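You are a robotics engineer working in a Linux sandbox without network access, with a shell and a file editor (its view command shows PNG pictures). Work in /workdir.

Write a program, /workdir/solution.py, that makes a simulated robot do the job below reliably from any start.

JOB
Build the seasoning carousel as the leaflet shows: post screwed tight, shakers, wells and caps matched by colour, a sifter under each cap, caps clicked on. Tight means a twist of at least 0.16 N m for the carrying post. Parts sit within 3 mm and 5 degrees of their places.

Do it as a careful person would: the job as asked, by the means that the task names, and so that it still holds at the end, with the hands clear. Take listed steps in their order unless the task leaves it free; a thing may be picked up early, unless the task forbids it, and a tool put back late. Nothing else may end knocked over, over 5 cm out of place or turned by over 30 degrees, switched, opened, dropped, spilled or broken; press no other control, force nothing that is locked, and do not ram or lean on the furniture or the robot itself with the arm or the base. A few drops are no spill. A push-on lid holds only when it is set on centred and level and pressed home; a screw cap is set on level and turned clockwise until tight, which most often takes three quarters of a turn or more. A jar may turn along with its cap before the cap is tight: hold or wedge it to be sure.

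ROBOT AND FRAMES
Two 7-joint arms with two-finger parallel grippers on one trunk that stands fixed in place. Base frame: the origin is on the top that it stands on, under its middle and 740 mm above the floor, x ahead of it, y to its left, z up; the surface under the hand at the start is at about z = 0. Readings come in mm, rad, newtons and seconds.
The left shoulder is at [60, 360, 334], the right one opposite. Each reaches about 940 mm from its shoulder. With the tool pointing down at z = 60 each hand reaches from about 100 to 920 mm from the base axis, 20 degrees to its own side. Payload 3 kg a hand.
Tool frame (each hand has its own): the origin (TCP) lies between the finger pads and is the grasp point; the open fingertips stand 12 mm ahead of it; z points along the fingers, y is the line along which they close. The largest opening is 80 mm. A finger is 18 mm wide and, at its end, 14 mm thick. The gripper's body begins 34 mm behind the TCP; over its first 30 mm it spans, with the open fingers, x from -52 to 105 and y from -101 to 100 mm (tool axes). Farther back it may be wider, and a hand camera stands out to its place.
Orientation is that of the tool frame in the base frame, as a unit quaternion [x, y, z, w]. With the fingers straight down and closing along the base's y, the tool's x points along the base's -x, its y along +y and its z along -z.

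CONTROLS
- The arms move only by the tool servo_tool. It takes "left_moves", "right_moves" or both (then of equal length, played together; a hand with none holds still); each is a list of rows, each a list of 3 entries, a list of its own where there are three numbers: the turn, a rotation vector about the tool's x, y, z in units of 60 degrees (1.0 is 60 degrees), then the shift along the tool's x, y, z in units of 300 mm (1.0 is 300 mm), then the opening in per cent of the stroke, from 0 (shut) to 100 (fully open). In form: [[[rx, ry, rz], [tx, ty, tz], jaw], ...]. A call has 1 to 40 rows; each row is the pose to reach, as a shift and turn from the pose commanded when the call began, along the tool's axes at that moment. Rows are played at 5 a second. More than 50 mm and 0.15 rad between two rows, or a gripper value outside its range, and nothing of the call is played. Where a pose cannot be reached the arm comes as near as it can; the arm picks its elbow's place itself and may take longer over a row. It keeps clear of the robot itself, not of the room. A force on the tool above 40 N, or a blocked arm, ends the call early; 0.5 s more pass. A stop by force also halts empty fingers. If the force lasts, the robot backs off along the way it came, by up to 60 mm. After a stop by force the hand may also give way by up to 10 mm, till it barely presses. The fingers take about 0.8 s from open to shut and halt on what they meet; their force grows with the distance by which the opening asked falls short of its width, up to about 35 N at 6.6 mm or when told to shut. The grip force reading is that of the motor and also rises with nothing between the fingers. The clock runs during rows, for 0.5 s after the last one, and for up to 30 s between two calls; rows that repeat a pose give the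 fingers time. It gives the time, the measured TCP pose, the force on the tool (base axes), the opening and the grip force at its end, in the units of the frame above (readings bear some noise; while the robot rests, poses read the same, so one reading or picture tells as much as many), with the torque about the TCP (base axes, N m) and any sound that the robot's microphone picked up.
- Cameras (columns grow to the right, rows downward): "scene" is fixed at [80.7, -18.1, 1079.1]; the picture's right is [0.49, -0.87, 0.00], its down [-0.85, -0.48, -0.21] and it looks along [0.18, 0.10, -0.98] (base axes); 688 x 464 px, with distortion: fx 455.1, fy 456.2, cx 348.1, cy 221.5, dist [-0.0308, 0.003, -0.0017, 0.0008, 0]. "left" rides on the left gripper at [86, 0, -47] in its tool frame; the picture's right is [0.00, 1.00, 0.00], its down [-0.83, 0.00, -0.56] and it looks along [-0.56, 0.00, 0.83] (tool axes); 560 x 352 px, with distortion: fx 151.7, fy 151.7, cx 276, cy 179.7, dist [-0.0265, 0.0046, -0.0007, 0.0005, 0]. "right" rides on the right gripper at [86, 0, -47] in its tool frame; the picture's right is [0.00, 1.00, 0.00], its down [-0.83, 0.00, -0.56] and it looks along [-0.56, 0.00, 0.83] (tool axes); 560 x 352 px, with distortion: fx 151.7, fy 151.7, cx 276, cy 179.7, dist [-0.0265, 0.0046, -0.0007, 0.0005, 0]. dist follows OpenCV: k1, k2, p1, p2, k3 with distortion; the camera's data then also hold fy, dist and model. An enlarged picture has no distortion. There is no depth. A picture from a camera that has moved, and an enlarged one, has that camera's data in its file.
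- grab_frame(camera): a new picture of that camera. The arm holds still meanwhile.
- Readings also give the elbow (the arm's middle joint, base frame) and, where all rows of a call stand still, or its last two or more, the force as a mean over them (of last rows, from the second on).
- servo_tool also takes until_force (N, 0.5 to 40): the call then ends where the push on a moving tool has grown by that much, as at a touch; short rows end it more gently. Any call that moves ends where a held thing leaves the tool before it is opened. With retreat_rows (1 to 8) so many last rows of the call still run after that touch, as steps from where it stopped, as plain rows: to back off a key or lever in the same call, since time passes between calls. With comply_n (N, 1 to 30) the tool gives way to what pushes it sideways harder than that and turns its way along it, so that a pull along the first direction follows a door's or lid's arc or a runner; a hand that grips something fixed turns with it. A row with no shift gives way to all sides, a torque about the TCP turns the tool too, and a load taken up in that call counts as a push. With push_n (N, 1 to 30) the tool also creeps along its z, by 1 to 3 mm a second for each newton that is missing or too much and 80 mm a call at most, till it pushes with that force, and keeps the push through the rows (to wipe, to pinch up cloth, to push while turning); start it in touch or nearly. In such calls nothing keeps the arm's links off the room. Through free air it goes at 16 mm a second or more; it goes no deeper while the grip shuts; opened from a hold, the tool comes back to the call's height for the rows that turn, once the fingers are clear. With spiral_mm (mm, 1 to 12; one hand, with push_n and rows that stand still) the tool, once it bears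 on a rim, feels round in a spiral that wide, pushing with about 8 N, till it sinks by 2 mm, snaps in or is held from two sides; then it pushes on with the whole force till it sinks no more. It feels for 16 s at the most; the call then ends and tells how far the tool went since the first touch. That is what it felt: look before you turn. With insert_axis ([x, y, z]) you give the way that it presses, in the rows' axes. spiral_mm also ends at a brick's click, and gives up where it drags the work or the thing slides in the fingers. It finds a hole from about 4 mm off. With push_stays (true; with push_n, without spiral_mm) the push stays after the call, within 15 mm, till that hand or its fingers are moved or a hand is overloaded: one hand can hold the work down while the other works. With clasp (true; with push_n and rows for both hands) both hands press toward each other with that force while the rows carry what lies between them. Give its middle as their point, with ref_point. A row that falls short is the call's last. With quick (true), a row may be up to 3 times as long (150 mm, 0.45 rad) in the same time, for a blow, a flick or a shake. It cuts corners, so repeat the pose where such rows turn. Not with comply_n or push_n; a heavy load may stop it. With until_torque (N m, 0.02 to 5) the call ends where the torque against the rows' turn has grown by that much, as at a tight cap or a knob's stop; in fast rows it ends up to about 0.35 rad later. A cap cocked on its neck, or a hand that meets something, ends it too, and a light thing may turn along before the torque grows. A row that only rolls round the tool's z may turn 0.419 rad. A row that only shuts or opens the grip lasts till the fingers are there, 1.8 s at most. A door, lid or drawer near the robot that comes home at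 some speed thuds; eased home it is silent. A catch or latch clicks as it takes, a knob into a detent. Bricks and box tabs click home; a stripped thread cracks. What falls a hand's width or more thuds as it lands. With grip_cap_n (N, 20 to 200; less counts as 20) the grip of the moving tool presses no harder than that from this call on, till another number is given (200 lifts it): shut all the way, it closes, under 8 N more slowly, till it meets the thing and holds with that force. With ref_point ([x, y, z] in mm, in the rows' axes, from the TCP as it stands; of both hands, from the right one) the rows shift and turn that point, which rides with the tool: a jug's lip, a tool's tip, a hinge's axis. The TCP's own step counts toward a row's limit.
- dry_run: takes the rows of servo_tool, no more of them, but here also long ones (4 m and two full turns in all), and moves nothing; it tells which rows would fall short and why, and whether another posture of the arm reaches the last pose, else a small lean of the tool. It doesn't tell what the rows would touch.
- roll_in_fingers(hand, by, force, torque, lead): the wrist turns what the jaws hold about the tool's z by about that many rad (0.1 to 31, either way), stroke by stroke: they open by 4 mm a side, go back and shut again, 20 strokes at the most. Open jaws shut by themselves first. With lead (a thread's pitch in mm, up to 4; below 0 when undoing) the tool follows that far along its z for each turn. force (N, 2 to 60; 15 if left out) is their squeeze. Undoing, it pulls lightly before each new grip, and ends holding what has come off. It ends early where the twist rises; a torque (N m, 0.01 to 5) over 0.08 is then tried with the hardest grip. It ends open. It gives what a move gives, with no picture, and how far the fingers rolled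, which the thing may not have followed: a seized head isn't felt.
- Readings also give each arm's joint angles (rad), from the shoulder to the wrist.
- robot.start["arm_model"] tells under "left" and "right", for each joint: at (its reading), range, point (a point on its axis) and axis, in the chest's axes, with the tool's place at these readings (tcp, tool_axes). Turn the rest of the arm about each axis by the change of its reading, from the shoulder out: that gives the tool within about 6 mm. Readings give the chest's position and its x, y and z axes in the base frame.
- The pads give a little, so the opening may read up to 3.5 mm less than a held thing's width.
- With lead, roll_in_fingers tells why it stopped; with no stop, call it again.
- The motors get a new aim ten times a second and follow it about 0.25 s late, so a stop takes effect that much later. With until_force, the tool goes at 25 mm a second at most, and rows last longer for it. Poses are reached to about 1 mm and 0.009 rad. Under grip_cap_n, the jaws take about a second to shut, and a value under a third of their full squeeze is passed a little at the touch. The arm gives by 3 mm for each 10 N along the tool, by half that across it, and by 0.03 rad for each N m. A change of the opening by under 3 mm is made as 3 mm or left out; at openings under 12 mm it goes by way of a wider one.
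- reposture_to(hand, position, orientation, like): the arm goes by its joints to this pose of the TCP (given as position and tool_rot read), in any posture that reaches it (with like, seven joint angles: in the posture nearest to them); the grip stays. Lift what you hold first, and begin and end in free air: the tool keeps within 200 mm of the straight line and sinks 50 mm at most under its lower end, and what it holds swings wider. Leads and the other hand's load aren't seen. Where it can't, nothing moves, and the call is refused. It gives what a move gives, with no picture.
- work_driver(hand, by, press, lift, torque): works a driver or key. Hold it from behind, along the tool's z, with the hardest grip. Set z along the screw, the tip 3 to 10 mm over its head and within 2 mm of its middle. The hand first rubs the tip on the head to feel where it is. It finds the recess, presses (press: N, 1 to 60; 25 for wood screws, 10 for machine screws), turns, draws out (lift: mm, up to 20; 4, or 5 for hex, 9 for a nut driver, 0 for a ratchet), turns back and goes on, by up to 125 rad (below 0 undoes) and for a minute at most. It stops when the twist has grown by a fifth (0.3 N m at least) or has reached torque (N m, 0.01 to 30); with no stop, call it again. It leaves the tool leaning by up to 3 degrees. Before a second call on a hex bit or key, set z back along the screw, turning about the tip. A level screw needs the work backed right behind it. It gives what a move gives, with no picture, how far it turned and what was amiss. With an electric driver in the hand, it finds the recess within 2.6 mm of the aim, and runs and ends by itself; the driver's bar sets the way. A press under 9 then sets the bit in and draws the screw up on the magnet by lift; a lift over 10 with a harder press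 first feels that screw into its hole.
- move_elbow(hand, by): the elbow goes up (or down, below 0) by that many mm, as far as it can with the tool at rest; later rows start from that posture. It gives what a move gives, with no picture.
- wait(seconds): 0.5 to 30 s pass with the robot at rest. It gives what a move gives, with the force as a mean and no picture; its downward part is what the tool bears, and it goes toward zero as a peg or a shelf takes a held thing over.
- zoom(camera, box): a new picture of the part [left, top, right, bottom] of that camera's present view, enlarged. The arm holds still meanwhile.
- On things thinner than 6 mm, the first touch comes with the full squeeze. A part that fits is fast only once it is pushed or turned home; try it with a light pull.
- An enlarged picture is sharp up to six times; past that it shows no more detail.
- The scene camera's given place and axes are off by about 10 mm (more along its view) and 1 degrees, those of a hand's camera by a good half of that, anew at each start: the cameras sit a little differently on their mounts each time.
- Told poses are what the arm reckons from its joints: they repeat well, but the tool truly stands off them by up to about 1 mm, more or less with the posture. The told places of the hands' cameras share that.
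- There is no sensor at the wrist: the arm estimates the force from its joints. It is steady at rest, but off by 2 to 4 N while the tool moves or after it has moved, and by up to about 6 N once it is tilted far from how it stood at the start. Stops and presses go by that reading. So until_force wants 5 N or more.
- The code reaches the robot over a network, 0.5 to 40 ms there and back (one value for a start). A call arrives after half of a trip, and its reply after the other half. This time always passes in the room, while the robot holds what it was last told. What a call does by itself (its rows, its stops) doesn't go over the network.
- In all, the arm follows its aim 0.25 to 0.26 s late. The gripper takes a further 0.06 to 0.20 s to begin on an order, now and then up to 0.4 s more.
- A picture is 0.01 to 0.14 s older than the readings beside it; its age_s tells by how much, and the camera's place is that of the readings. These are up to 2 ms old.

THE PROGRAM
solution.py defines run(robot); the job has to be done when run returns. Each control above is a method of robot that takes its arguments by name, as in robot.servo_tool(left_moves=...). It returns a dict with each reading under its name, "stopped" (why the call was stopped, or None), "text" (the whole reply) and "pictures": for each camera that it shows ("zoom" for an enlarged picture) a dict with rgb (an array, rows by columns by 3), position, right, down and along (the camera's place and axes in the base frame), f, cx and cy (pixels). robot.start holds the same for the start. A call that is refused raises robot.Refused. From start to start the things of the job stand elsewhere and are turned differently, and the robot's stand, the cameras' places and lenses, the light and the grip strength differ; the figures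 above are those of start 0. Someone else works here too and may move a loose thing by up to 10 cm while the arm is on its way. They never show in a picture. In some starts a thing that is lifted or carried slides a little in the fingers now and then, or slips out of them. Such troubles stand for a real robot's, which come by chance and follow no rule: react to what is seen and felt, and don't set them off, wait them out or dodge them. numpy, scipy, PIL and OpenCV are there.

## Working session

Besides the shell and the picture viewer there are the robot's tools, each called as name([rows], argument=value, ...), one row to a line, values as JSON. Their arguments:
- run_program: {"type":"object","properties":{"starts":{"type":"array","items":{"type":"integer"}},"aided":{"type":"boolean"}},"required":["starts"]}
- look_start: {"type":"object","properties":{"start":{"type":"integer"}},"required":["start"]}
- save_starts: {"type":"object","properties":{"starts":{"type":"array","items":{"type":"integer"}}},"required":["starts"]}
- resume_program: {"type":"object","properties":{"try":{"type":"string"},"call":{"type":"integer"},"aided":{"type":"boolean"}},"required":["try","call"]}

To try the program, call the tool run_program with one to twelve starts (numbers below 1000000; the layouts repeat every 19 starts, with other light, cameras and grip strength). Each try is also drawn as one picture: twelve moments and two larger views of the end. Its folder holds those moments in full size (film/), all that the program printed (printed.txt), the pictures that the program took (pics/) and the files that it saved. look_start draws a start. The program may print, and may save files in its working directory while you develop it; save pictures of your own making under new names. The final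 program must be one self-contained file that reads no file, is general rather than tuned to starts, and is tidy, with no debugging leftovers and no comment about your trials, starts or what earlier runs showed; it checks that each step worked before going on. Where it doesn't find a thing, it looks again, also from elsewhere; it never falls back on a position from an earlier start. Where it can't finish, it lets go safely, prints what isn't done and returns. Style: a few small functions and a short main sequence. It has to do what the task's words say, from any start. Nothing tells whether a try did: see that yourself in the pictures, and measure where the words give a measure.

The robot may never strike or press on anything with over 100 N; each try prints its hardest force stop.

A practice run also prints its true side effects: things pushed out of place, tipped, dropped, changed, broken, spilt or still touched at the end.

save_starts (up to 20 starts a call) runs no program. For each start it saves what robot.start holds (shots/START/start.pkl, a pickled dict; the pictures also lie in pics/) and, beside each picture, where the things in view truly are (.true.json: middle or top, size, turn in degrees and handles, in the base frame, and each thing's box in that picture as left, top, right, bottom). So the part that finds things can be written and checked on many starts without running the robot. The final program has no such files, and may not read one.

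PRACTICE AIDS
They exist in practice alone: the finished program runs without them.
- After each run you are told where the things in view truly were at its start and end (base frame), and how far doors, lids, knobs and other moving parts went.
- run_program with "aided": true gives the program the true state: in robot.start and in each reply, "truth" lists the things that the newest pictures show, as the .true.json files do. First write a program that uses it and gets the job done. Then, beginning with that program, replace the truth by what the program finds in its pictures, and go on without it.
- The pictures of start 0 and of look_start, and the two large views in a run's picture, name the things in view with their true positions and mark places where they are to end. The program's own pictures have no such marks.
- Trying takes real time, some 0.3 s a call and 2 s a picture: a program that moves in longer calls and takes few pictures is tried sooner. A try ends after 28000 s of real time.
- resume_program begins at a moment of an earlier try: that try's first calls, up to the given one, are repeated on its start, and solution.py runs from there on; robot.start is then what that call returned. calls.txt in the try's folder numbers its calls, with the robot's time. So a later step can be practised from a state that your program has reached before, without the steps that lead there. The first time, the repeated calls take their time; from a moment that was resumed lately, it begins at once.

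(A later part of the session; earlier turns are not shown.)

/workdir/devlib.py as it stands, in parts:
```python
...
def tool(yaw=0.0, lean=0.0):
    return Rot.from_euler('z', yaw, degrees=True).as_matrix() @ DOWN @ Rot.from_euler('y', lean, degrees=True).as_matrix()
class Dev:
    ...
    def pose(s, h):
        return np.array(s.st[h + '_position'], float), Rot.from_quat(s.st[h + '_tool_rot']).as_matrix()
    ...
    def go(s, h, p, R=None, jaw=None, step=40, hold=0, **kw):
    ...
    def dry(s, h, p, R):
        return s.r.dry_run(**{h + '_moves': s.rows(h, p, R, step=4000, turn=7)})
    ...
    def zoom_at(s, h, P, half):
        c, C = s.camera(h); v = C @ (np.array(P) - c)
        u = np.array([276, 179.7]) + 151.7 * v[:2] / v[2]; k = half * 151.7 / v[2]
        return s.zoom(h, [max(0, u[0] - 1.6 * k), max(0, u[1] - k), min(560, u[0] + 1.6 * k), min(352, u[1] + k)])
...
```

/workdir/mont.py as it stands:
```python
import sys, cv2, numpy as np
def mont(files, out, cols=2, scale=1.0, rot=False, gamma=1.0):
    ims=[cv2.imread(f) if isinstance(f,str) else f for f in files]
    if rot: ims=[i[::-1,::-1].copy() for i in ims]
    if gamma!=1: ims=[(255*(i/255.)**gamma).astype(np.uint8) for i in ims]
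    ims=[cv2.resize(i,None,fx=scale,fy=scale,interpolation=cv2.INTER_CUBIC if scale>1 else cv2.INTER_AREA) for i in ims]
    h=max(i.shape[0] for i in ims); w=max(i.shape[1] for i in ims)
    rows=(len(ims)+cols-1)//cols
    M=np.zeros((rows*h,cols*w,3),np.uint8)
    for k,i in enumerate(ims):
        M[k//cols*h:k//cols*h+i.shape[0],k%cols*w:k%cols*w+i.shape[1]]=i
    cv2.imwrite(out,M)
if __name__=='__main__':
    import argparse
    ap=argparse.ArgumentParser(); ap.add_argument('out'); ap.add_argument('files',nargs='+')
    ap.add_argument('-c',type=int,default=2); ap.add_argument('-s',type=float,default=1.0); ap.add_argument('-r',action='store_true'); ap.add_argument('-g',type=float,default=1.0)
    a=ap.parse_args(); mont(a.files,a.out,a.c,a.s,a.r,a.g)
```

run_program(starts=[0])

```text
start 0: the program ran to its end; ended at 10 s after 21 calls; force stops 0; side effects: none; picture: runs/003_start0/film.png
truly, at the start (base frame, mm): thrust bearing middle [306.0, -245.0, 5.0], turned -78.0 degrees; turntable middle [380.0, -25.0, 15.0], turned -70.0 degrees; salt shaker middle [410.0, 364.0, 34.0], turned -75.0 degrees; sifter middle [116.0, 247.0, 8.0], turned -111.0 degrees; sugar shaker middle [315.0, 650.0, 34.0], turned -108.0 degrees; sifter middle [189.0, 262.0, 8.0], turned -74.0 degrees; chilli shaker middle [294.0, 331.0, 34.0], turned -97.0 degrees; sifter middle [167.0, 460.0, 8.0], turned -95.0 degrees; pepper shaker middle [370.0, 579.0, 34.0], turned -92.0 degrees; sifter middle [300.0, 541.0, 8.0], turned -82.0 degrees; cumin shaker middle [292.0, 442.0, 34.0], turned -85.0 degrees; sifter middle [100.0, 620.0, 8.0], turned -94.0 degrees; carrying post middle [390.0, -247.0, 54.0], turned -66.0 degrees; shaker cap middle [123.0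, -189.0, 11.0], turned -85.0 degrees; shaker cap middle [128.0, 101.0, 11.0], turned -90.0 degrees; shaker cap middle [132.0, -7.0, 11.0], turned -95.0 degrees
truly, at the end (base frame, mm): thrust bearing middle [306.0, -245.0, 5.0], turned -78.0 degrees; turntable middle [380.0, -25.0, 15.0], turned -70.0 degrees; salt shaker middle [410.0, 364.0, 34.0], turned -75.0 degrees; sifter middle [116.0, 247.0, 8.0], turned -111.0 degrees; sugar shaker middle [315.0, 650.0, 34.0], turned -108.0 degrees; sifter middle [189.0, 262.0, 8.0], turned -74.0 degrees; chilli shaker middle [294.0, 331.0, 34.0], turned -97.0 degrees; sifter middle [167.0, 460.0, 8.0], turned -95.0 degrees; pepper shaker middle [370.0, 579.0, 34.0], turned -92.0 degrees; sifter middle [300.0, 541.0, 8.0], turned -82.0 degrees; cumin shaker middle [292.0, 442.0, 34.0], turned -85.0 degrees; sifter middle [100.0, 620.0, 8.0], turned -94.0 degrees; carrying post middle [390.0, -247.0, 54.0], turned -66.0 degrees; shaker cap middle [123.0, -189.0, 11.0], turned -85.0 degrees; shaker cap middle [128.0, 101.0, 11.0], turned -90.0 degrees; shaker cap middle [132.0, -7.0, 11.0], turned -95.0 degrees
0.001, 1.0, -0.001, 0.001]
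right_ft_force: [0.1, -0.1, 1.3]
right_ft_torque: [0.05, 0.18, 0.07]
right_width: 79.9
right_gripper_force: 0.1
right_joint angles: [0.443, 0.065, 0.079, 1.988, -0.007, 1.089, 0.527]
right_elbow: [150.0, -310.1, 643.9]
left joints allow a turn about the tool's z of: [4.363, -3.142]
chest position: [0.1, -0.2, 333.9]
chest axes: [[1.0, 0.0001, 0.0], [-0.0001, 1.0, 0.0], [0.0, 0.0, 1.0]]
['stopped', 'text', 'time_s', 'left_position', 'left_tool_rot', 'left_ft_force', 'left_ft_torque', 'left_width', 'left_gripper_force', 'left_joint angles', 'left_elbow', 'right_position', 'right_tool_rot', 'right_ft_force', 'right_ft_torque', 'right_width', 'right_gripper_force', 'right_joint angles', 'right_elbow', "left joints allow a turn about the tool's z of", 'chest position', 'chest axes', 'pictures']
{'stopped': None, 'text': "left hand would fall short: row 1 (row 1: the arm would meet the robot's body; short by 310.0 mm and 0.0 rad; no clear posture reaches the last pose from here)", 'left hand would fall short': "row 1 (row 1: the arm would meet the robot's body; short by 310.0 mm and 0.0 rad; no clear posture reaches the last pose from here)", 'pictures': {}}
every row is in reach
right hand would fall short: row 1 (row 1: the arm would meet the robot's body; short by 74.0 mm and 0.0 rad; no clear posture reaches the last pose from here)
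go right [ 400 -150  300] err [-0.5  0.  -0.8] F [-1.6, -0.6, 1.4] T [0.05, 0.02, -0.11] w 79.9 q [0.456, -0.419, 0.096, 2.592, 0.045, 0.962, 0.52] None [] ["right joints allow a turn about the tool's z of: [2.269, -5.061]"]
go right [330 -25 200] err [-0.1  0.2 -0.7] F [-1.3, -0.2, 0.8] T [0.08, -0.14, 0.09] w 79.9 q [0.569, -0.138, 0.332, 2.608, 0.068, 0.665, 0.846] None [] ["right joints allow a turn about the tool's z of: [1.222, -4.538]"]
go right [330 -25 200] err [ 0.1  0.  -0.2] F [-1.3, -0.4, -0.6] T [0.06, -0.07, -0.13] w 79.9 q [0.682, -0.134, 0.215, 2.606, 0.049, 0.668, -0.717] None [] ["right joints allow a turn about the tool's z of: [2.793, -2.967]"]
go right [330  60 120] err [-0.7 -0.3 -0.4] F [-0.7, -0.3, -0.5] T [0.15, -0.08, -0.05] w 79.9 q [0.738, 0.241, 0.25, 2.4, -0.119, 0.517, -0.485] None [] ["right joints allow a turn about the tool's z of: [2.793, -3.84]"]
go right [330 -25 250] err [ 0.  -0.4 -0.8] F [-2.8, -0.4, 0.6] T [0.1, -0.04, -0.02] w 79.9 q [0.705, -0.241, 0.188, 2.566, 0.066, 0.812, -0.728] None [] ["right joints allow a turn about the tool's z of: [3.491, -2.967]"]
```

```bash
cd /workdir; R=runs/003_start0; ls $R/pics | grep png; cat $R/calls.txt | cut -c1-150; python3 mont.py tmp/a.png $(ls $R/pics/*.png | grep -v 000_ | head -12) -c 3 -g 0.7
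```

```text
000_left.png
000_right.png
000_scene.png
007_right.png
008_zoom.png
009_zoom.png
010_zoom.png
011_zoom.png
012_zoom.png
015_right.png
017_right.png
018_zoom.png
019_zoom.png
020_zoom.png
022_scene.png
1 1.4 s servo_tool
2 1.4 s dry_run
3 1.4 s dry_run
4 1.4 s dry_run
5 2.9 s servo_tool
6 4.5 s servo_tool
7 4.5 s grab_frame
8 4.5 s zoom
9 4.6 s zoom
10 4.6 s zoom
11 4.6 s zoom
12 4.6 s zoom
13 7.7 s servo_tool
14 7.7 s grab_frame
15 8.8 s servo_tool
16 8.8 s grab_frame
17 8.8 s zoom
18 8.9 s zoom
19 8.9 s zoom
20 10.2 s servo_tool
21 10.2 s grab_frame
```

View /workdir/tmp/a.png

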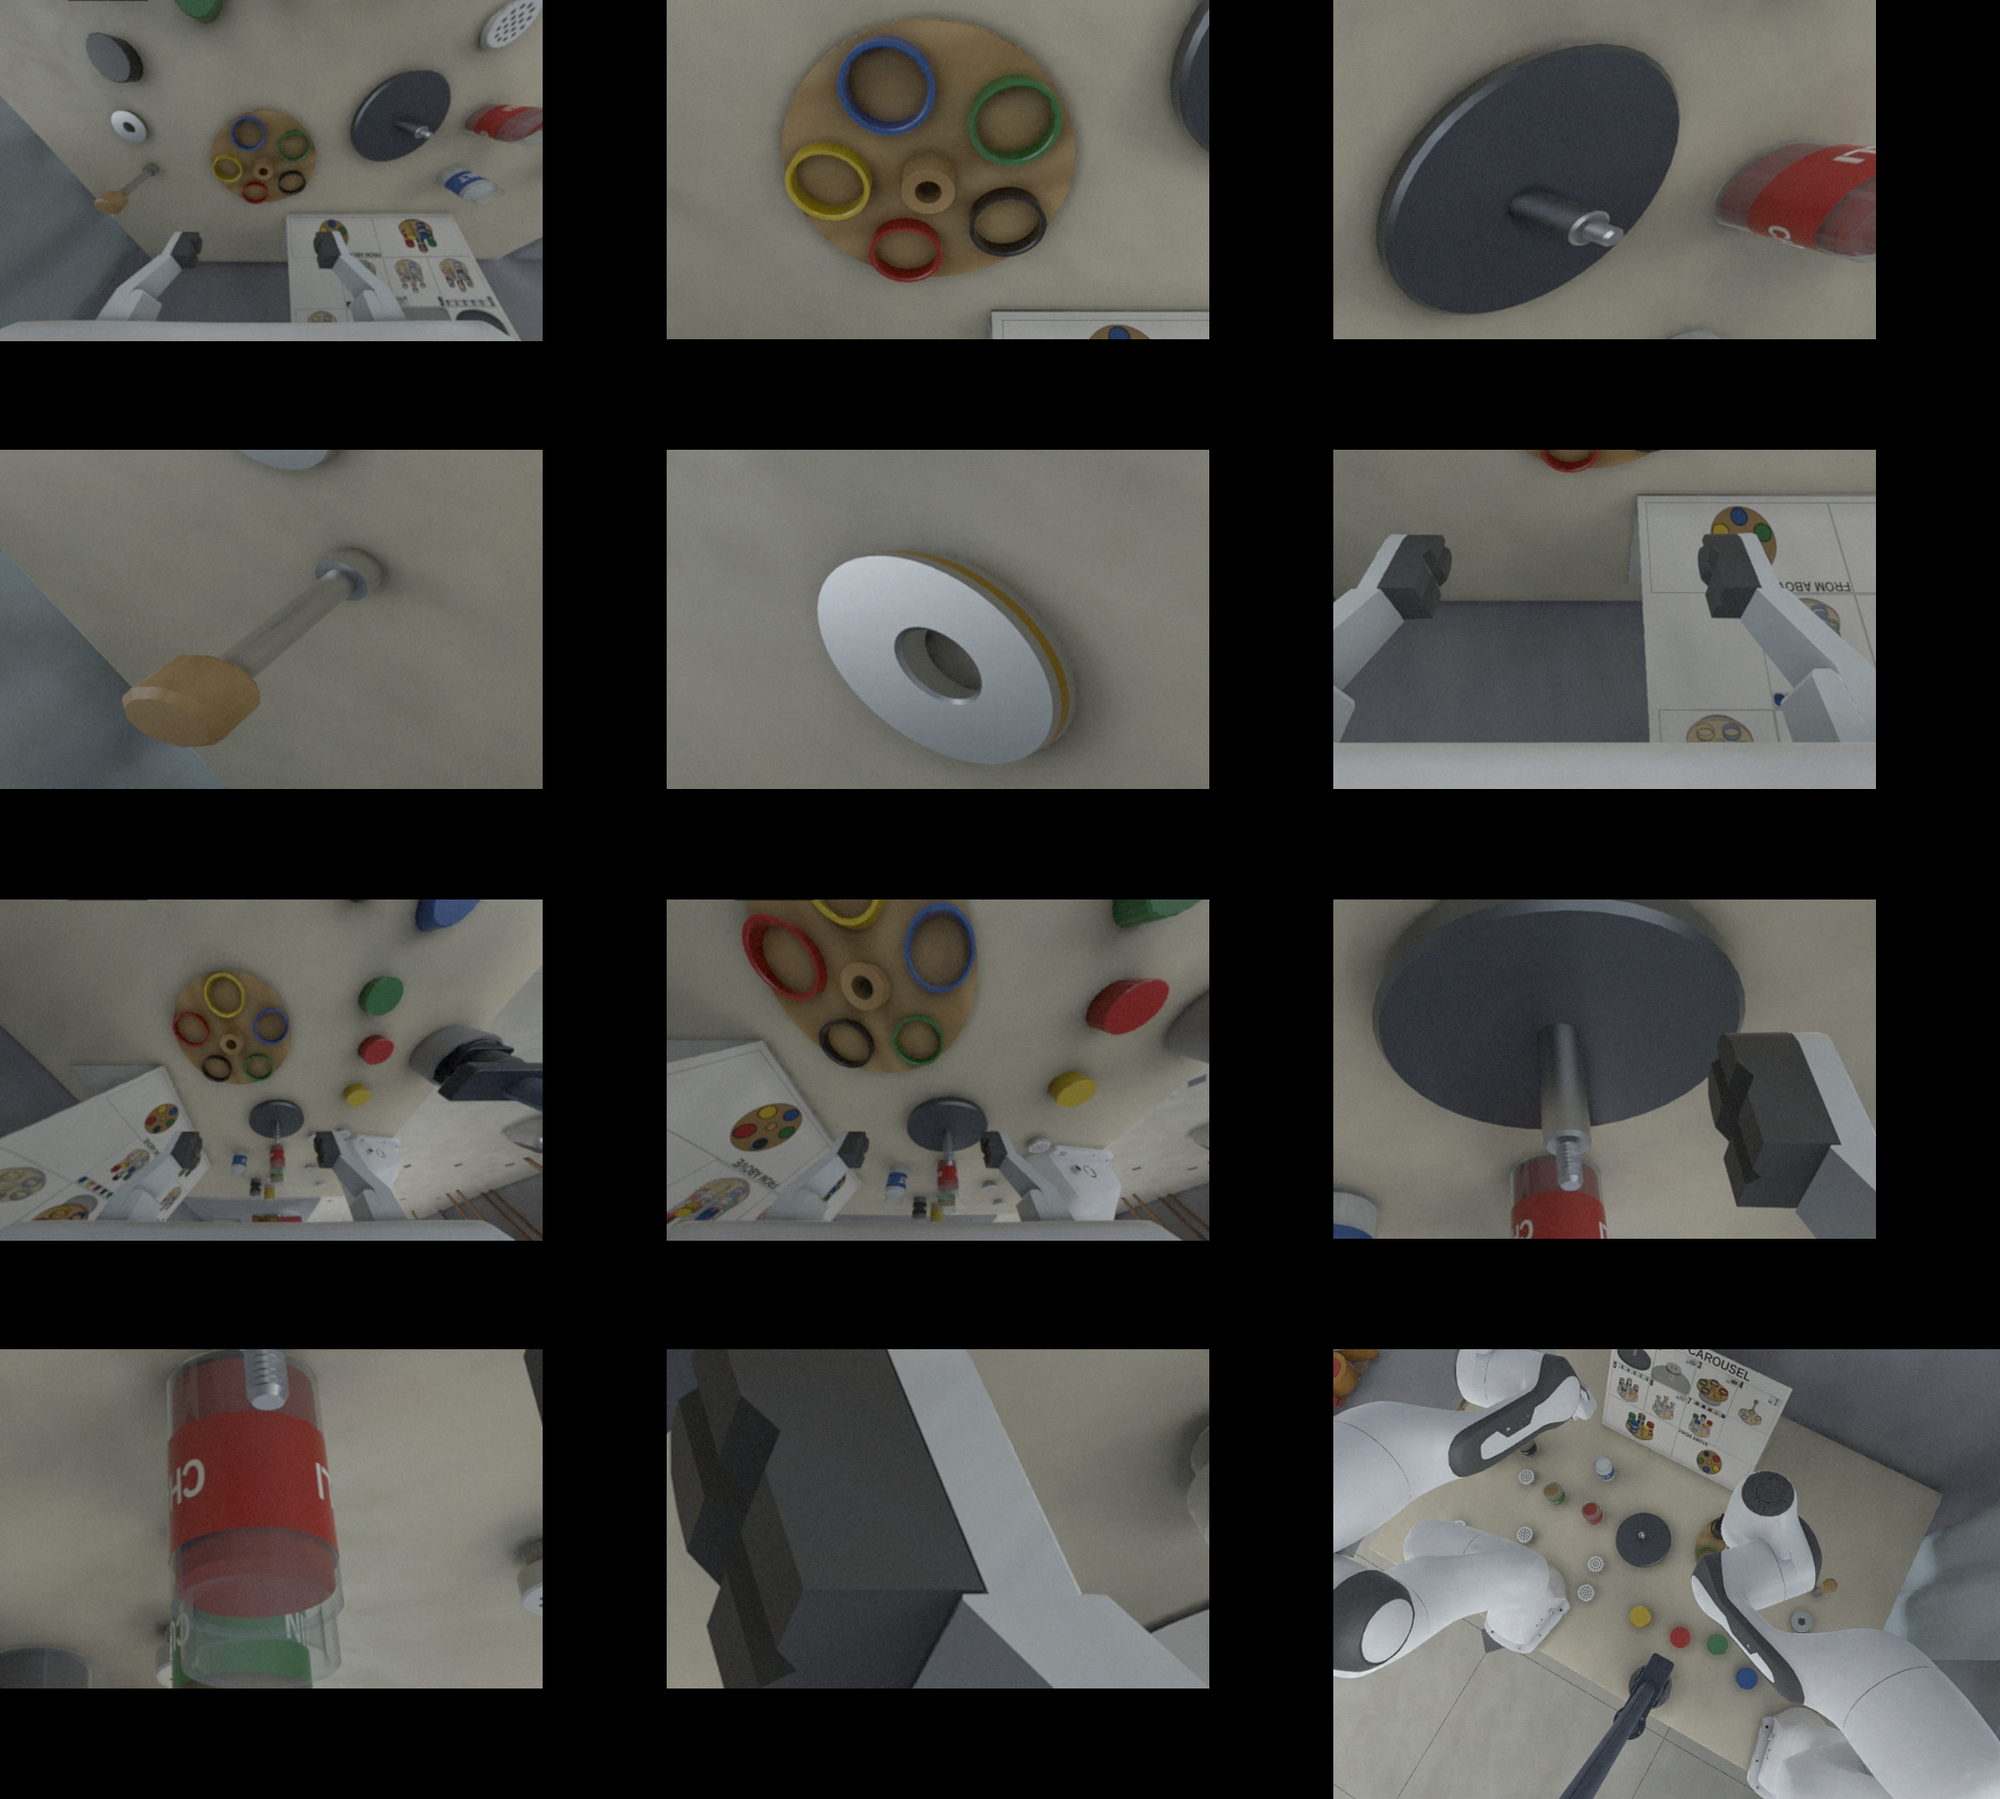

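```bash
cd /workdir; cat > exp.py <<'EOF'
def lean_pose(az, lean, yaw):
    # hand leans outward (away from the foot) by lean; yaw 0: camera side toward the foot
    return Rot.from_euler('z', az, degrees=True).as_matrix() @ Rot.from_euler('y', lean, degrees=True).as_matrix() @ tool(yaw)
def run(robot):
    d = Dev(robot)
    r = d.go('left', [400, 425, 250], tool(0))
    for rad in (112, 130, 160, 200, 240):
        for az in (-60, 0, 55):
            p = [60 + rad*np.cos(np.radians(az)), 360 + rad*np.sin(np.radians(az)), 16]
            for lean in (0, 15, 30, 45):
                for yaw in (0, 90, 180):
                    t = d.dry('left', p, lean_pose(az, lean, yaw))['text']
                    print(rad, az, lean, yaw, t.replace('left hand would fall short: row 1 (row 1: ', ''))
EOF
cat devlib.py exp.py > solution.py
```

```text
(no output)
```

run_program(starts=[0])

```text
start 0: the program ran to its end; ended at 2 s after 181 calls; force stops 0; side effects: none; picture: runs/004_start0/film.png
truly, at the start (base frame, mm): thrust bearing middle [306.0, -245.0, 5.0], turned -78.0 degrees; turntable middle [380.0, -25.0, 15.0], turned -70.0 degrees; salt shaker middle [410.0, 364.0, 34.0], turned -75.0 degrees; sifter middle [116.0, 247.0, 8.0], turned -111.0 degrees; sugar shaker middle [315.0, 650.0, 34.0], turned -108.0 degrees; sifter middle [189.0, 262.0, 8.0], turned -74.0 degrees; chilli shaker middle [294.0, 331.0, 34.0], turned -97.0 degrees; sifter middle [167.0, 460.0, 8.0], turned -95.0 degrees; pepper shaker middle [370.0, 579.0, 34.0], turned -92.0 degrees; sifter middle [300.0, 541.0, 8.0], turned -82.0 degrees; cumin shaker middle [292.0, 442.0, 34.0], turned -85.0 degrees; sifter middle [100.0, 620.0, 8.0], turned -94.0 degrees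; carrying post middle [390.0, -247.0, 54.0], turned -66.0 degrees; shaker cap middle [123.0, -189.0, 11.0], turned -85.0 degrees; shaker cap middle [128.0, 101.0, 11.0], turned -90.0 degrees; shaker cap middle [132.0, -7.0, 11.0], turned -95.0 degrees
truly, at the end (base frame, mm): thrust bearing middle [306.0, -245.0, 5.0], turned -78.0 degrees; turntable middle [380.0, -25.0, 15.0], turned -70.0 degrees; salt shaker middle [410.0, 364.0, 34.0], turned -75.0 degrees; sifter middle [116.0, 247.0, 8.0], turned -111.0 degrees; sifter middle [189.0, 262.0, 8.0], turned -74.0 degrees; chilli shaker middle [294.0, 331.0, 34.0], turned -97.0 degrees; sifter middle [167.0, 460.0, 8.0], turned -95.0 degrees; pepper shaker middle [370.0, 579.0, 34.0], turned -92.0 degrees; sifter middle [300.0, 541.0, 8.0], turned -82.0 degrees; cumin shaker middle [292.0, 442.0, 34.0], turned -85.0 degrees; sifter middle [100.0, 620.0, 8.0], turned -94.0 degrees; carrying post middle [390.0, -247.0, 54.0], turned -66.0 degrees; shaker cap middle [123.0, -189.0, 11.0], turned -85.0 degrees; shaker cap middle [128.0, 101.0, 11.0], turned -90.0 degrees; shaker cap middle [132.0, -7.0, 11.0], turned -95.0 degrees; shaker cap middle [218.0, -213.0, 11.0], turned -122.0 degrees
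 reach
200 55 30 180 every row is in reach
200 55 45 0 every row is in reach
200 55 45 90 every row is in reach
200 55 45 180 every row is in reach
240 -60 0 0 the arm would meet the robot's body; short by 271.0 mm and 0.663 rad; another posture of the arm reaches the last pose)
240 -60 0 90 the arm would meet the robot's body; short by 271.0 mm and 0.349 rad; another posture of the arm reaches the last pose)
240 -60 0 180 the arm would meet the robot's body; short by 271.0 mm and 1.361 rad; another posture of the arm reaches the last pose)
240 -60 15 0 every row is in reach
240 -60 15 90 the arm would meet the robot's body; short by 231.0 mm and 0.314 rad; another posture of the arm reaches the last pose)
240 -60 15 180 the arm would meet the robot's body; short by 262.0 mm and 1.309 rad; another posture of the arm reaches the last pose)
240 -60 30 0 every row is in reach
240 -60 30 90 every row is in reach
240 -60 30 180 the arm would meet the robot's body; short by 260.0 mm and 1.309 rad; another posture of the arm reaches the last pose)
240 -60 45 0 every row is in reach
240 -60 45 90 every row is in reach
240 -60 45 180 the arm would meet the robot's body; short by 107.0 mm and 0.559 rad; another posture of the arm reaches the last pose)
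240 0 0 0 every row is in reach
240 0 0 90 every row is in reach
240 0 0 180 every row is in reach
240 0 15 0 every row is in reach
240 0 15 90 every row is in reach
240 0 15 180 joint 7 at its end (1 is at the shoulder); short by 12.0 mm and 0.14 rad; another posture of the arm reaches the last pose)
240 0 30 0 every row is in reach
240 0 30 90 every row is in reach
240 0 30 180 joint 7 at its end (1 is at the shoulder); short by 12.0 mm and 0.14 rad; another posture of the arm reaches the last pose)
240 0 45 0 every row is in reach
240 0 45 90 every row is in reach
240 0 45 180 joint 2, 7 at its end (1 is at the shoulder); short by 8.0 mm and 0.087 rad; another posture of the arm reaches the last pose)
240 55 0 0 every row is in reach
240 55 0 90 every row is in reach
240 55 0 180 joint 4, 7 at its end (1 is at the shoulder); short by 35.0 mm and 0.227 rad; another posture of the arm reaches the last pose)
240 55 15 0 every row is in reach
240 55 15 90 every row is in reach
240 55 15 180 every row is in reach
240 55 30 0 every row is in reach
240 55 30 90 every row is in reach
240 55 30 180 every row is in reach
240 55 45 0 every row is in reach
240 55 45 90 every row is in reach
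240 55 45 180 every row is in reach
```

```bash
cd /workdir; R=$(ls -d runs/* | tail -1); cat $R/printed.txt | sed -e "s/the arm would meet the robot's body/BODY/; s/no clear posture reaches the last pose from here/NOCLEAR/; s/short by//" | awk '{ if ($0 !~ /NOCLEAR\)$/) print }' | cut -c1-260 | head -100
```

```text
go left [400 425 250] err [-0.9  0.5 -0.1] F [0.1, -0.6, 0.3] T [0.08, 0.0, 0.15] w 79.9 q [-0.182, -0.518, -0.012, 2.813, -0.005, 0.846, -0.187] None [] ["left joints allow a turn about the tool's z of: [4.189, -3.142]"]
112 -60 15 180 BODY;  302.0 mm and 1.571 rad; NOCLEAR; it does with the tool turned by [0.454, 0.262, 0.0] rad about the base axes)
112 -60 30 0 BODY;  253.0 mm and 0.733 rad; NOCLEAR; it does with the tool turned by [0.454, 0.262, 0.0] rad about the base axes)
112 -60 30 180 BODY;  309.0 mm and 1.641 rad; NOCLEAR; it does with the tool turned by [0.227, 0.122, 0.0] rad about the base axes)
112 -60 45 0 BODY;  188.0 mm and 0.611 rad; NOCLEAR; it does with the tool turned by [0.227, 0.122, 0.0] rad about the base axes)
112 -60 45 180 BODY;  308.0 mm and 1.676 rad; another posture of the arm reaches the last pose)
112 0 15 180 BODY;  206.0 mm and 1.937 rad; NOCLEAR; it does with the tool turned by [0.0, 0.524, 0.0] rad about the base axes)
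112 0 30 0 BODY;  117.0 mm and 0.192 rad; NOCLEAR; it does with the tool turned by [0.0, 0.524, 0.0] rad about the base axes)
112 0 30 180 BODY;  69.0 mm and 0.646 rad; NOCLEAR; it does with the tool turned by [-0.157, 0.192, 0.087] rad about the base axes)
112 0 45 0 BODY;  52.0 mm and 0.122 rad; NOCLEAR; it does with the tool turned by [0.0, 0.262, 0.0] rad about the base axes)
112 0 45 180 BODY;  26.0 mm and 0.262 rad; another posture of the arm reaches the last pose)
112 55 15 180 joint 2, 4 at its end (1 is at the shoulder);  224.0 mm and 1.344 rad; NOCLEAR; it does with the tool turned by [-0.506, -0.087, 0.105] rad about the base axes)
112 55 30 0 joint 2, 4 at its end (1 is at the shoulder);  135.0 mm and 0.401 rad; NOCLEAR; it does with the tool turned by [-0.436, 0.297, 0.0] rad about the base axes)
112 55 30 180 joint 2, 4 at its end (1 is at the shoulder);  199.0 mm and 1.222 rad; NOCLEAR; it does with the tool turned by [-0.244, -0.017, 0.087] rad about the base axes)
112 55 45 0 BODY;  60.0 mm and 0.209 rad; NOCLEAR; it does with the tool turned by [-0.227, 0.0, 0.14] rad about the base axes)
112 55 45 180 joint 1, 7 at its end (1 is at the shoulder);  7.0 mm and 0.035 rad; another posture of the arm reaches the last pose)
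130 -60 0 180 BODY;  291.0 mm and 1.518 rad; NOCLEAR; it does with the tool turned by [0.454, 0.262, 0.0] rad about the base axes)
130 -60 15 180 BODY;  300.0 mm and 1.553 rad; NOCLEAR; it does with the tool turned by [0.227, 0.14, 0.0] rad about the base axes)
130 -60 30 0 BODY;  246.0 mm and 0.716 rad; NOCLEAR; it does with the tool turned by [0.157, 0.471, 0.192] rad about the base axes)
130 -60 30 180 BODY;  307.0 mm and 1.641 rad; another posture of the arm reaches the last pose)
130 -60 45 0 BODY;  70.0 mm and 0.227 rad; NOCLEAR; it does with the tool turned by [0.087, 0.209, 0.14] rad about the base axes)
130 -60 45 180 BODY;  305.0 mm and 1.658 rad; another posture of the arm reaches the last pose)
130 0 0 180 BODY;  201.0 mm and 1.972 rad; NOCLEAR; it does with the tool turned by [0.0, 0.524, 0.0] rad about the base axes)
130 0 15 180 BODY;  183.0 mm and 1.78 rad; NOCLEAR; it does with the tool turned by [-0.175, 0.192, 0.052] rad about the base axes)
130 0 30 0 BODY;  62.0 mm and 0.087 rad; NOCLEAR; it does with the tool turned by [-0.314, 0.367, 0.192] rad about the base axes)
130 0 30 180 BODY;  27.0 mm and 0.262 rad; another posture of the arm reaches the last pose)
130 0 45 0 BODY;  13.0 mm and 0.035 rad; NOCLEAR; it does with the tool turned by [-0.122, 0.192, 0.14] rad about the base axes)
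130 0 45 90 BODY;  32.0 mm and 0.175 rad; NOCLEAR; it does with the tool turned by [0.0, 0.524, 0.0] rad about the base axes)
130 0 45 180 BODY;  22.0 mm and 0.227 rad; another posture of the arm reaches the last pose)
130 55 0 180 joint 2, 4 at its end (1 is at the shoulder);  223.0 mm and 1.361 rad; NOCLEAR; it does with the tool turned by [-0.524, -0.087, 0.0] rad about the base axes)
130 55 15 0 joint 2, 4 at its end (1 is at the shoulder);  189.0 mm and 0.524 rad; NOCLEAR; it does with the tool turned by [-0.436, 0.297, 0.0] rad about the base axes)
130 55 15 180 joint 2, 4 at its end (1 is at the shoulder);  208.0 mm and 1.274 rad; NOCLEAR; it does with the tool turned by [-0.262, -0.035, 0.052] rad about the base axes)
130 55 30 0 BODY;  78.0 mm and 0.244 rad; NOCLEAR; it does with the tool turned by [-0.209, 0.157, 0.0] rad about the base axes)
130 55 30 180 joint 2, 4 at its end (1 is at the shoulder);  152.0 mm and 0.942 rad; another posture of the arm reaches the last pose)
130 55 45 0 every row is in reach
130 55 45 90 BODY;  36.0 mm and 0.262 rad; NOCLEAR; it does with the tool turned by [-0.454, 0.0, 0.262] rad about the base axes)
130 55 45 180 every row is in reach
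160 -60 0 180 BODY;  287.0 mm and 1.484 rad; another posture of the arm reaches the last pose)
160 -60 15 0 BODY;  268.0 mm and 0.716 rad; NOCLEAR; it does with the tool turned by [0.14, 0.489, 0.105] rad about the base axes)
160 -60 15 90 BODY;  281.0 mm and 0.401 rad; NOCLEAR; it does with the tool turned by [0.14, 0.489, 0.105] rad about the base axes)
160 -60 15 180 BODY;  296.0 mm and 1.536 rad; another posture of the arm reaches the last pose)
160 -60 30 0 BODY;  211.0 mm and 0.611 rad; NOCLEAR; it does with the tool turned by [0.087, 0.227, 0.087] rad about the base axes)
160 -60 30 90 BODY;  268.0 mm and 0.489 rad; NOCLEAR; it does with the tool turned by [0.087, 0.227, 0.087] rad about the base axes)
160 -60 30 180 BODY;  302.0 mm and 1.606 rad; another posture of the arm reaches the last pose)
160 -60 45 0 every row is in reach
160 -60 45 90 BODY;  235.0 mm and 0.541 rad; another posture of the arm reaches the last pose)
160 -60 45 180 BODY;  301.0 mm and 1.623 rad; another posture of the arm reaches the last pose)
160 0 0 180 BODY;  171.0 mm and 1.78 rad; another posture of the arm reaches the last pose)
160 0 15 0 BODY;  115.0 mm and 0.087 rad; NOCLEAR; it does with the tool turned by [-0.349, 0.367, 0.105] rad about the base axes)
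160 0 15 90 BODY;  120.0 mm and 0.628 rad; NOCLEAR; it does with the tool turned by [-0.349, 0.367, 0.105] rad about the base axes)
160 0 15 180 BODY;  121.0 mm and 1.274 rad; another posture of the arm reaches the last pose)
160 0 30 0 BODY;  5.0 mm and 0.017 rad; NOCLEAR; it does with the tool turned by [-0.157, 0.192, 0.087] rad about the base axes)
160 0 30 90 BODY;  17.0 mm and 0.087 rad; NOCLEAR; it does with the tool turned by [-0.157, 0.192, 0.087] rad about the base axes)
160 0 30 180 BODY;  22.0 mm and 0.227 rad; another posture of the arm reaches the last pose)
160 0 45 0 every row is in reach
160 0 45 90 every row is in reach
160 0 45 180 BODY;  16.0 mm and 0.175 rad; another posture of the arm reaches the last pose)
160 55 0 0 joint 2, 4 at its end (1 is at the shoulder);  206.0 mm and 0.559 rad; NOCLEAR; it does with the tool turned by [-0.436, 0.297, 0.0] rad about the base axes)
160 55 0 90 joint 2, 4 at its end (1 is at the shoulder);  205.0 mm and 1.501 rad; NOCLEAR; it does with the tool turned by [-0.436, 0.297, 0.0] rad about the base axes)
160 55 0 180 joint 2, 4 at its end (1 is at the shoulder);  206.0 mm and 1.292 rad; another posture of the arm reaches the last pose)
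160 55 15 0 joint 2, 4 at its end (1 is at the shoulder);  158.0 mm and 0.454 rad; NOCLEAR; it does with the tool turned by [-0.209, 0.157, 0.0] rad about the base axes)
160 55 15 90 joint 2, 4 at its end (1 is at the shoulder);  138.0 mm and 0.995 rad; NOCLEAR; it does with the tool turned by [-0.209, 0.157, 0.0] rad about the base axes)
160 55 15 180 joint 2, 4 at its end (1 is at the shoulder);  179.0 mm and 1.134 rad; another posture of the arm reaches the last pose)
160 55 30 0 every row is in reach
160 55 30 90 every row is in reach
160 55 30 180 joint 1, 4, 7 at its end (1 is at the shoulder);  6.0 mm and 0.035 rad; another posture of the arm reaches the last pose)
160 55 45 0 every row is in reach
160 55 45 90 every row is in reach
160 55 45 180 every row is in reach
200 -60 0 0 BODY;  281.0 mm and 0.716 rad; NOCLEAR; it does with the tool turned by [0.07, 0.244, 0.0] rad about the base axes)
200 -60 0 90 BODY;  281.0 mm and 0.367 rad; NOCLEAR; it does with the tool turned by [0.07, 0.244, 0.0] rad about the base axes)
200 -60 0 180 BODY;  282.0 mm and 1.431 rad; another posture of the arm reaches the last pose)
200 -60 15 0 BODY;  236.0 mm and 0.611 rad; another posture of the arm reaches the last pose)
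200 -60 15 90 BODY;  268.0 mm and 0.384 rad; another posture of the arm reaches the last pose)
200 -60 15 180 BODY;  288.0 mm and 1.466 rad; another posture of the arm reaches the last pose)
200 -60 30 0 every row is in reach
200 -60 30 90 BODY;  224.0 mm and 0.401 rad; another posture of the arm reaches the last pose)
200 -60 30 180 BODY;  292.0 mm and 1.501 rad; another posture of the arm reaches the last pose)
200 -60 45 0 every row is in reach
200 -60 45 90 every row is in reach
200 -60 45 180 BODY;  295.0 mm and 1.553 rad; another posture of the arm reaches the last pose)
200 0 0 0 BODY;  120.0 mm and 0.0 rad; NOCLEAR; it does with the tool turned by [-0.192, 0.192, 0.0] rad about the base axes)
200 0 0 90 BODY;  119.0 mm and 0.663 rad; NOCLEAR; it does with the tool turned by [-0.192, 0.192, 0.0] rad about the base axes)
200 0 0 180 BODY;  118.0 mm and 1.344 rad; another posture of the arm reaches the last pose)
200 0 15 0 every row is in reach
200 0 15 90 every row is in reach
200 0 15 180 joint 7 at its end (1 is at the shoulder);  14.0 mm and 0.157 rad; another posture of the arm reaches the last pose)
200 0 30 0 every row is in reach
200 0 30 90 every row is in reach
200 0 30 180 BODY;  17.0 mm and 0.192 rad; another posture of the arm reaches the last pose)
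200 0 45 0 every row is in reach
200 0 45 90 every row is in reach
200 0 45 180 joint 2, 7 at its end (1 is at the shoulder);  7.0 mm and 0.087 rad; another posture of the arm reaches the last pose)
200 55 0 0 joint 2, 4 at its end (1 is at the shoulder);  177.0 mm and 0.506 rad; NOCLEAR; it does with the tool turned by [-0.262, -0.052, 0.0] rad about the base axes)
200 55 0 90 joint 2, 4 at its end (1 is at the shoulder);  174.0 mm and 1.292 rad; another posture of the arm reaches the last pose)
200 55 0 180 joint 2, 4 at its end (1 is at the shoulder);  175.0 mm and 1.117 rad; another posture of the arm reaches the last pose)
200 55 15 0 every row is in reach
200 55 15 90 every row is in reach
200 55 15 180 joint 1, 4, 7 at its end (1 is at the shoulder);  18.0 mm and 0.105 rad; another posture of the arm reaches the last pose)
200 55 30 0 every row is in reach
```

```bash
cd /workdir; cat > exp.py <<'EOF'
def run(robot):
    d = Dev(robot); log = []
    def shot(tag, h, P, half):
        p = d.zoom_at(h, P, half); log.append((tag, p, {k: v for k, v in d.st.items() if k.startswith(('left_', 'right_'))}))
        pickle.dump(log, open('log.pkl', 'wb'))
    a = np.radians(56)
    z = np.array([0, -np.sin(a), -np.cos(a)]); x = np.array([0, np.cos(a), -np.sin(a)])
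    R = np.c_[x, np.cross(z, x), z]
    d.go('left', [380, 425, 330], tool(0))
    d.go('left', [380, 330, 330], tool(-90))
    d.go('left', np.array([380, 330, 280]) - R @ [86, 0, -47], R)
    d.go('right', [380, -50, 260], tool(0))
    shot('hand0', 'left', [380, -50, 330], 110)
    d.go('right', [380, -50, 260], tool(90))
    shot('hand90', 'left', [380, -50, 330], 110)
    d.go('right', [380, 50, 260], tool(90))
    shot('fingers', 'left', [380, 50, 275], 35)
    d.go('right', [380, 50, 260], tool(0))
    shot('fingers0', 'left', [380, 50, 275], 35)
    for name, p, zg, zc, half in [('bearing', [306, -245], 13.5, 4, 28), ('post', [390, -247], 97, 54, 60), ('cap', [218, -213], 15, 11, 28), ('turntable', [380, -25], 25, 15, 65), ('shaker', [294, 331], 55, 34, 42), ('sifter', [189, 262], 14, 8, 24)]:
        yaw = 60 if name in ('shaker', 'sifter') else 0
        if name == 'shaker':
            d.go('left', np.array([380, 560, 300]) - R @ [86, 0, -47], R)
        d.go('right', p + [200], tool(yaw), 100)
        shot(name + '_hover', 'right', p + [zc], half * 1.6)
        d.go('right', p + [zg + 30], hold=1)
        d.go('right', p + [zg], step=10, hold=1)
        shot(name + '_pre', 'right', p + [zc], half * 1.4)
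        d.go('right', p + [zg], jaw=0, hold=6)
        d.go('right', p + [200])
        shot(name + '_held', 'right', p + [200 - zg + zc], half * 1.4)
        d.go('right', [380, 60, 280 + zg - zc], tool(90))
        if name in ('shaker', 'sifter'):
            d.go('left', np.array([380, 330, 280]) - R @ [86, 0, -47], R)
        shot(name + '_side', 'left', [380, 60, 280], half)
        d.go('right', [380, 60, 330], Rot.from_euler('x', 50, degrees=True).as_matrix() @ tool(90))
        P, Q = d.pose('right')
        shot(name + '_under', 'left', P + Q[:, 2] * (zg - zc), half)
        d.go('right', [380, 60, 280], tool(90))
        if name in ('shaker', 'sifter'):
            d.go('left', np.array([380, 560, 300]) - R @ [86, 0, -47], R)
        d.go('right', p + [200], tool(yaw))
        d.go('right', p + [zg + 20])
        d.go('right', p + [zg - 5], until_force=6)
        d.go('right', d.cmd['right'][0], jaw=100, hold=4)
        d.go('right', p + [200])
EOF
cat devlib.py exp.py > solution.py
```

```text
(no output)
```

run_program(starts=[0])

```text
start 0: the program ran to its end; ended at 185 s after 124 calls; force stops 3, the hardest at 99 N; side effects: pressed on lounge window with the arm or base; picture: runs/005_start0/film.png
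truly, at the start (base frame, mm): thrust bearing middle [306.0, -245.0, 5.0], turned -78.0 degrees; turntable middle [380.0, -25.0, 15.0], turned -70.0 degrees; salt shaker middle [410.0, 364.0, 34.0], turned -75.0 degrees; sifter middle [116.0, 247.0, 8.0], turned -111.0 degrees; sugar shaker middle [315.0, 650.0, 34.0], turned -108.0 degrees; sifter middle [189.0, 262.0, 8.0], turned -74.0 degrees; chilli shaker middle [294.0, 331.0, 34.0], turned -97.0 degrees; sifter middle [167.0, 460.0, 8.0], turned -95.0 degrees; pepper shaker middle [370.0, 579.0, 34.0], turned -92.0 degrees; sifter middle [300.0, 541.0, 8.0], turned -82.0 degrees; cumin shaker middle [292.0, 442.0, 34.0], turned -85.0 degrees; sifter middle [100.0, 620.0, 8.0], turned -94.0 degrees; carrying post middle [390.0, -247.0, 54.0], turned -66.0 degrees; shaker cap middle [123.0, -189.0, 11.0], turned -85.0 degrees; shaker cap middle [128.0, 101.0, 11.0], turned -90.0 degrees; shaker cap middle [132.0, -7.0, 11.0], turned -95.0 degrees
truly, at the end (base frame, mm): thrust bearing middle [306.0, -245.0, 5.0], turned -78.0 degrees; turntable middle [373.0, -96.0, 15.0], turned -75.0 degrees; salt shaker middle [410.0, 364.0, 34.0], turned -75.0 degrees; sifter middle [116.0, 247.0, 8.0], turned -111.0 degrees; sugar shaker middle [315.0, 650.0, 34.0], turned -108.0 degrees; sifter middle [189.0, 262.0, 8.0], turned -74.0 degrees; chilli shaker middle [293.0, 332.0, 34.0], turned -97.0 degrees; sifter middle [167.0, 460.0, 8.0], turned -95.0 degrees; pepper shaker middle [370.0, 579.0, 34.0], turned -92.0 degrees; sifter middle [300.0, 541.0, 8.0], turned -82.0 degrees; cumin shaker middle [292.0, 442.0, 34.0], turned -85.0 degrees; sifter middle [100.0, 620.0, 8.0], turned -94.0 degrees; carrying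 post middle [388.0, -249.0, 54.0], turned -66.0 degrees; shaker cap middle [128.0, 101.0, 11.0], turned -90.0 degrees; shaker cap middle [218.0, -213.0, 11.0], turned -122.0 degrees; carousel foot middle [300.0, 190.0, 34.0], turned -90.0 degrees
r: 12, the hardest at 99 N']
go left [380.   472.94 345.02] err [-1.5   0.56 -0.92] F [1.1, 1.6, -0.7] T [-0.24, -0.11, -0.19] w 79.9 q [0.494, -0.703, -1.119, 2.477, 0.269, 1.457, -2.023] None [] ["left joints allow a turn about the tool's z of: [2.443, -4.363]", 'hardest press of base, trunk or arm so far: 371 N', 'stops so far: 12, the hardest at 99 N']
go right [189 262 200] err [12.3 -5.2  3.9] F [-1.3, 0.4, 0.3] T [-0.03, -0.16, -0.04] w 0.0 q [-1.201, -0.487, 2.482, 1.861, 0.37, 0.92, 0.045] None [] ['right hand out of reach, approached as far as the arm can: row 8 (row 8: the arm would meet the other arm; short by 12.0 mm and 0.017 rad)', "right joints allow a turn about the tool's z of: [0.175, -3.84]", 'hardest press of base, trunk or arm so far: 371 N', 'stops so far: 12, the hardest at 99 N']
go right [189 262  34] err [ 12.5  -5.7 113.4] F [-0.7, -1.1, -0.3] T [0.13, 0.03, 0.0] w 0.0 q [-1.508, -0.506, 2.833, 1.892, 0.213, 0.778, 0.143] None [] ['right hand out of reach, approached as far as the arm can: row 2 (row 2: the arm would meet the other arm; short by 10.0 mm and 0.0 rad)', "right joints allow a turn about the tool's z of: [0.0, -3.665]", 'hardest press of base, trunk or arm so far: 371 N', 'stops so far: 12, the hardest at 99 N']
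go right [189 262   9] err [ 12.3  -5.8 138.5] F [-0.6, -1.1, -0.1] T [0.13, 0.04, 0.01] w 0.0 q [-1.508, -0.504, 2.833, 1.892, 0.213, 0.778, 0.143] None [] ['right hand out of reach, approached as far as the arm can: row 1 (row 1: the arm would meet the other arm; short by 25.0 mm and 0.0 rad)', "right joints allow a turn about the tool's z of: [0.0, -3.665]", 'hardest press of base, trunk or arm so far: 371 N', 'stops so far: 12, the hardest at 99 N']
go right [201.3 256.2 147.5] err [0. 0. 0.] F [-1.0, -1.0, -0.1] T [0.12, 0.01, 0.0] w 79.9 q [-1.508, -0.504, 2.833, 1.892, 0.213, 0.778, 0.143] None [] ["right joints allow a turn about the tool's z of: [0.0, -3.665]", 'hardest press of base, trunk or arm so far: 371 N', 'stops so far: 12, the hardest at 99 N']
go right [189 262 200] err [ 1.1 -0.6 -5.5] F [-2.2, 0.5, -0.7] T [-0.1, -0.03, -0.14] w 79.9 q [-1.445, -0.44, 2.779, 1.866, 0.201, 0.873, 0.171] None [] ['right hand out of reach, approached as far as the arm can: row 2 (row 2: the arm would meet the other arm; short by 6.0 mm and 0.0 rad)', "right joints allow a turn about the tool's z of: [0.0, -3.84]", 'hardest press of base, trunk or arm so far: 371 N', 'stops so far: 12, the hardest at 99 N']
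```

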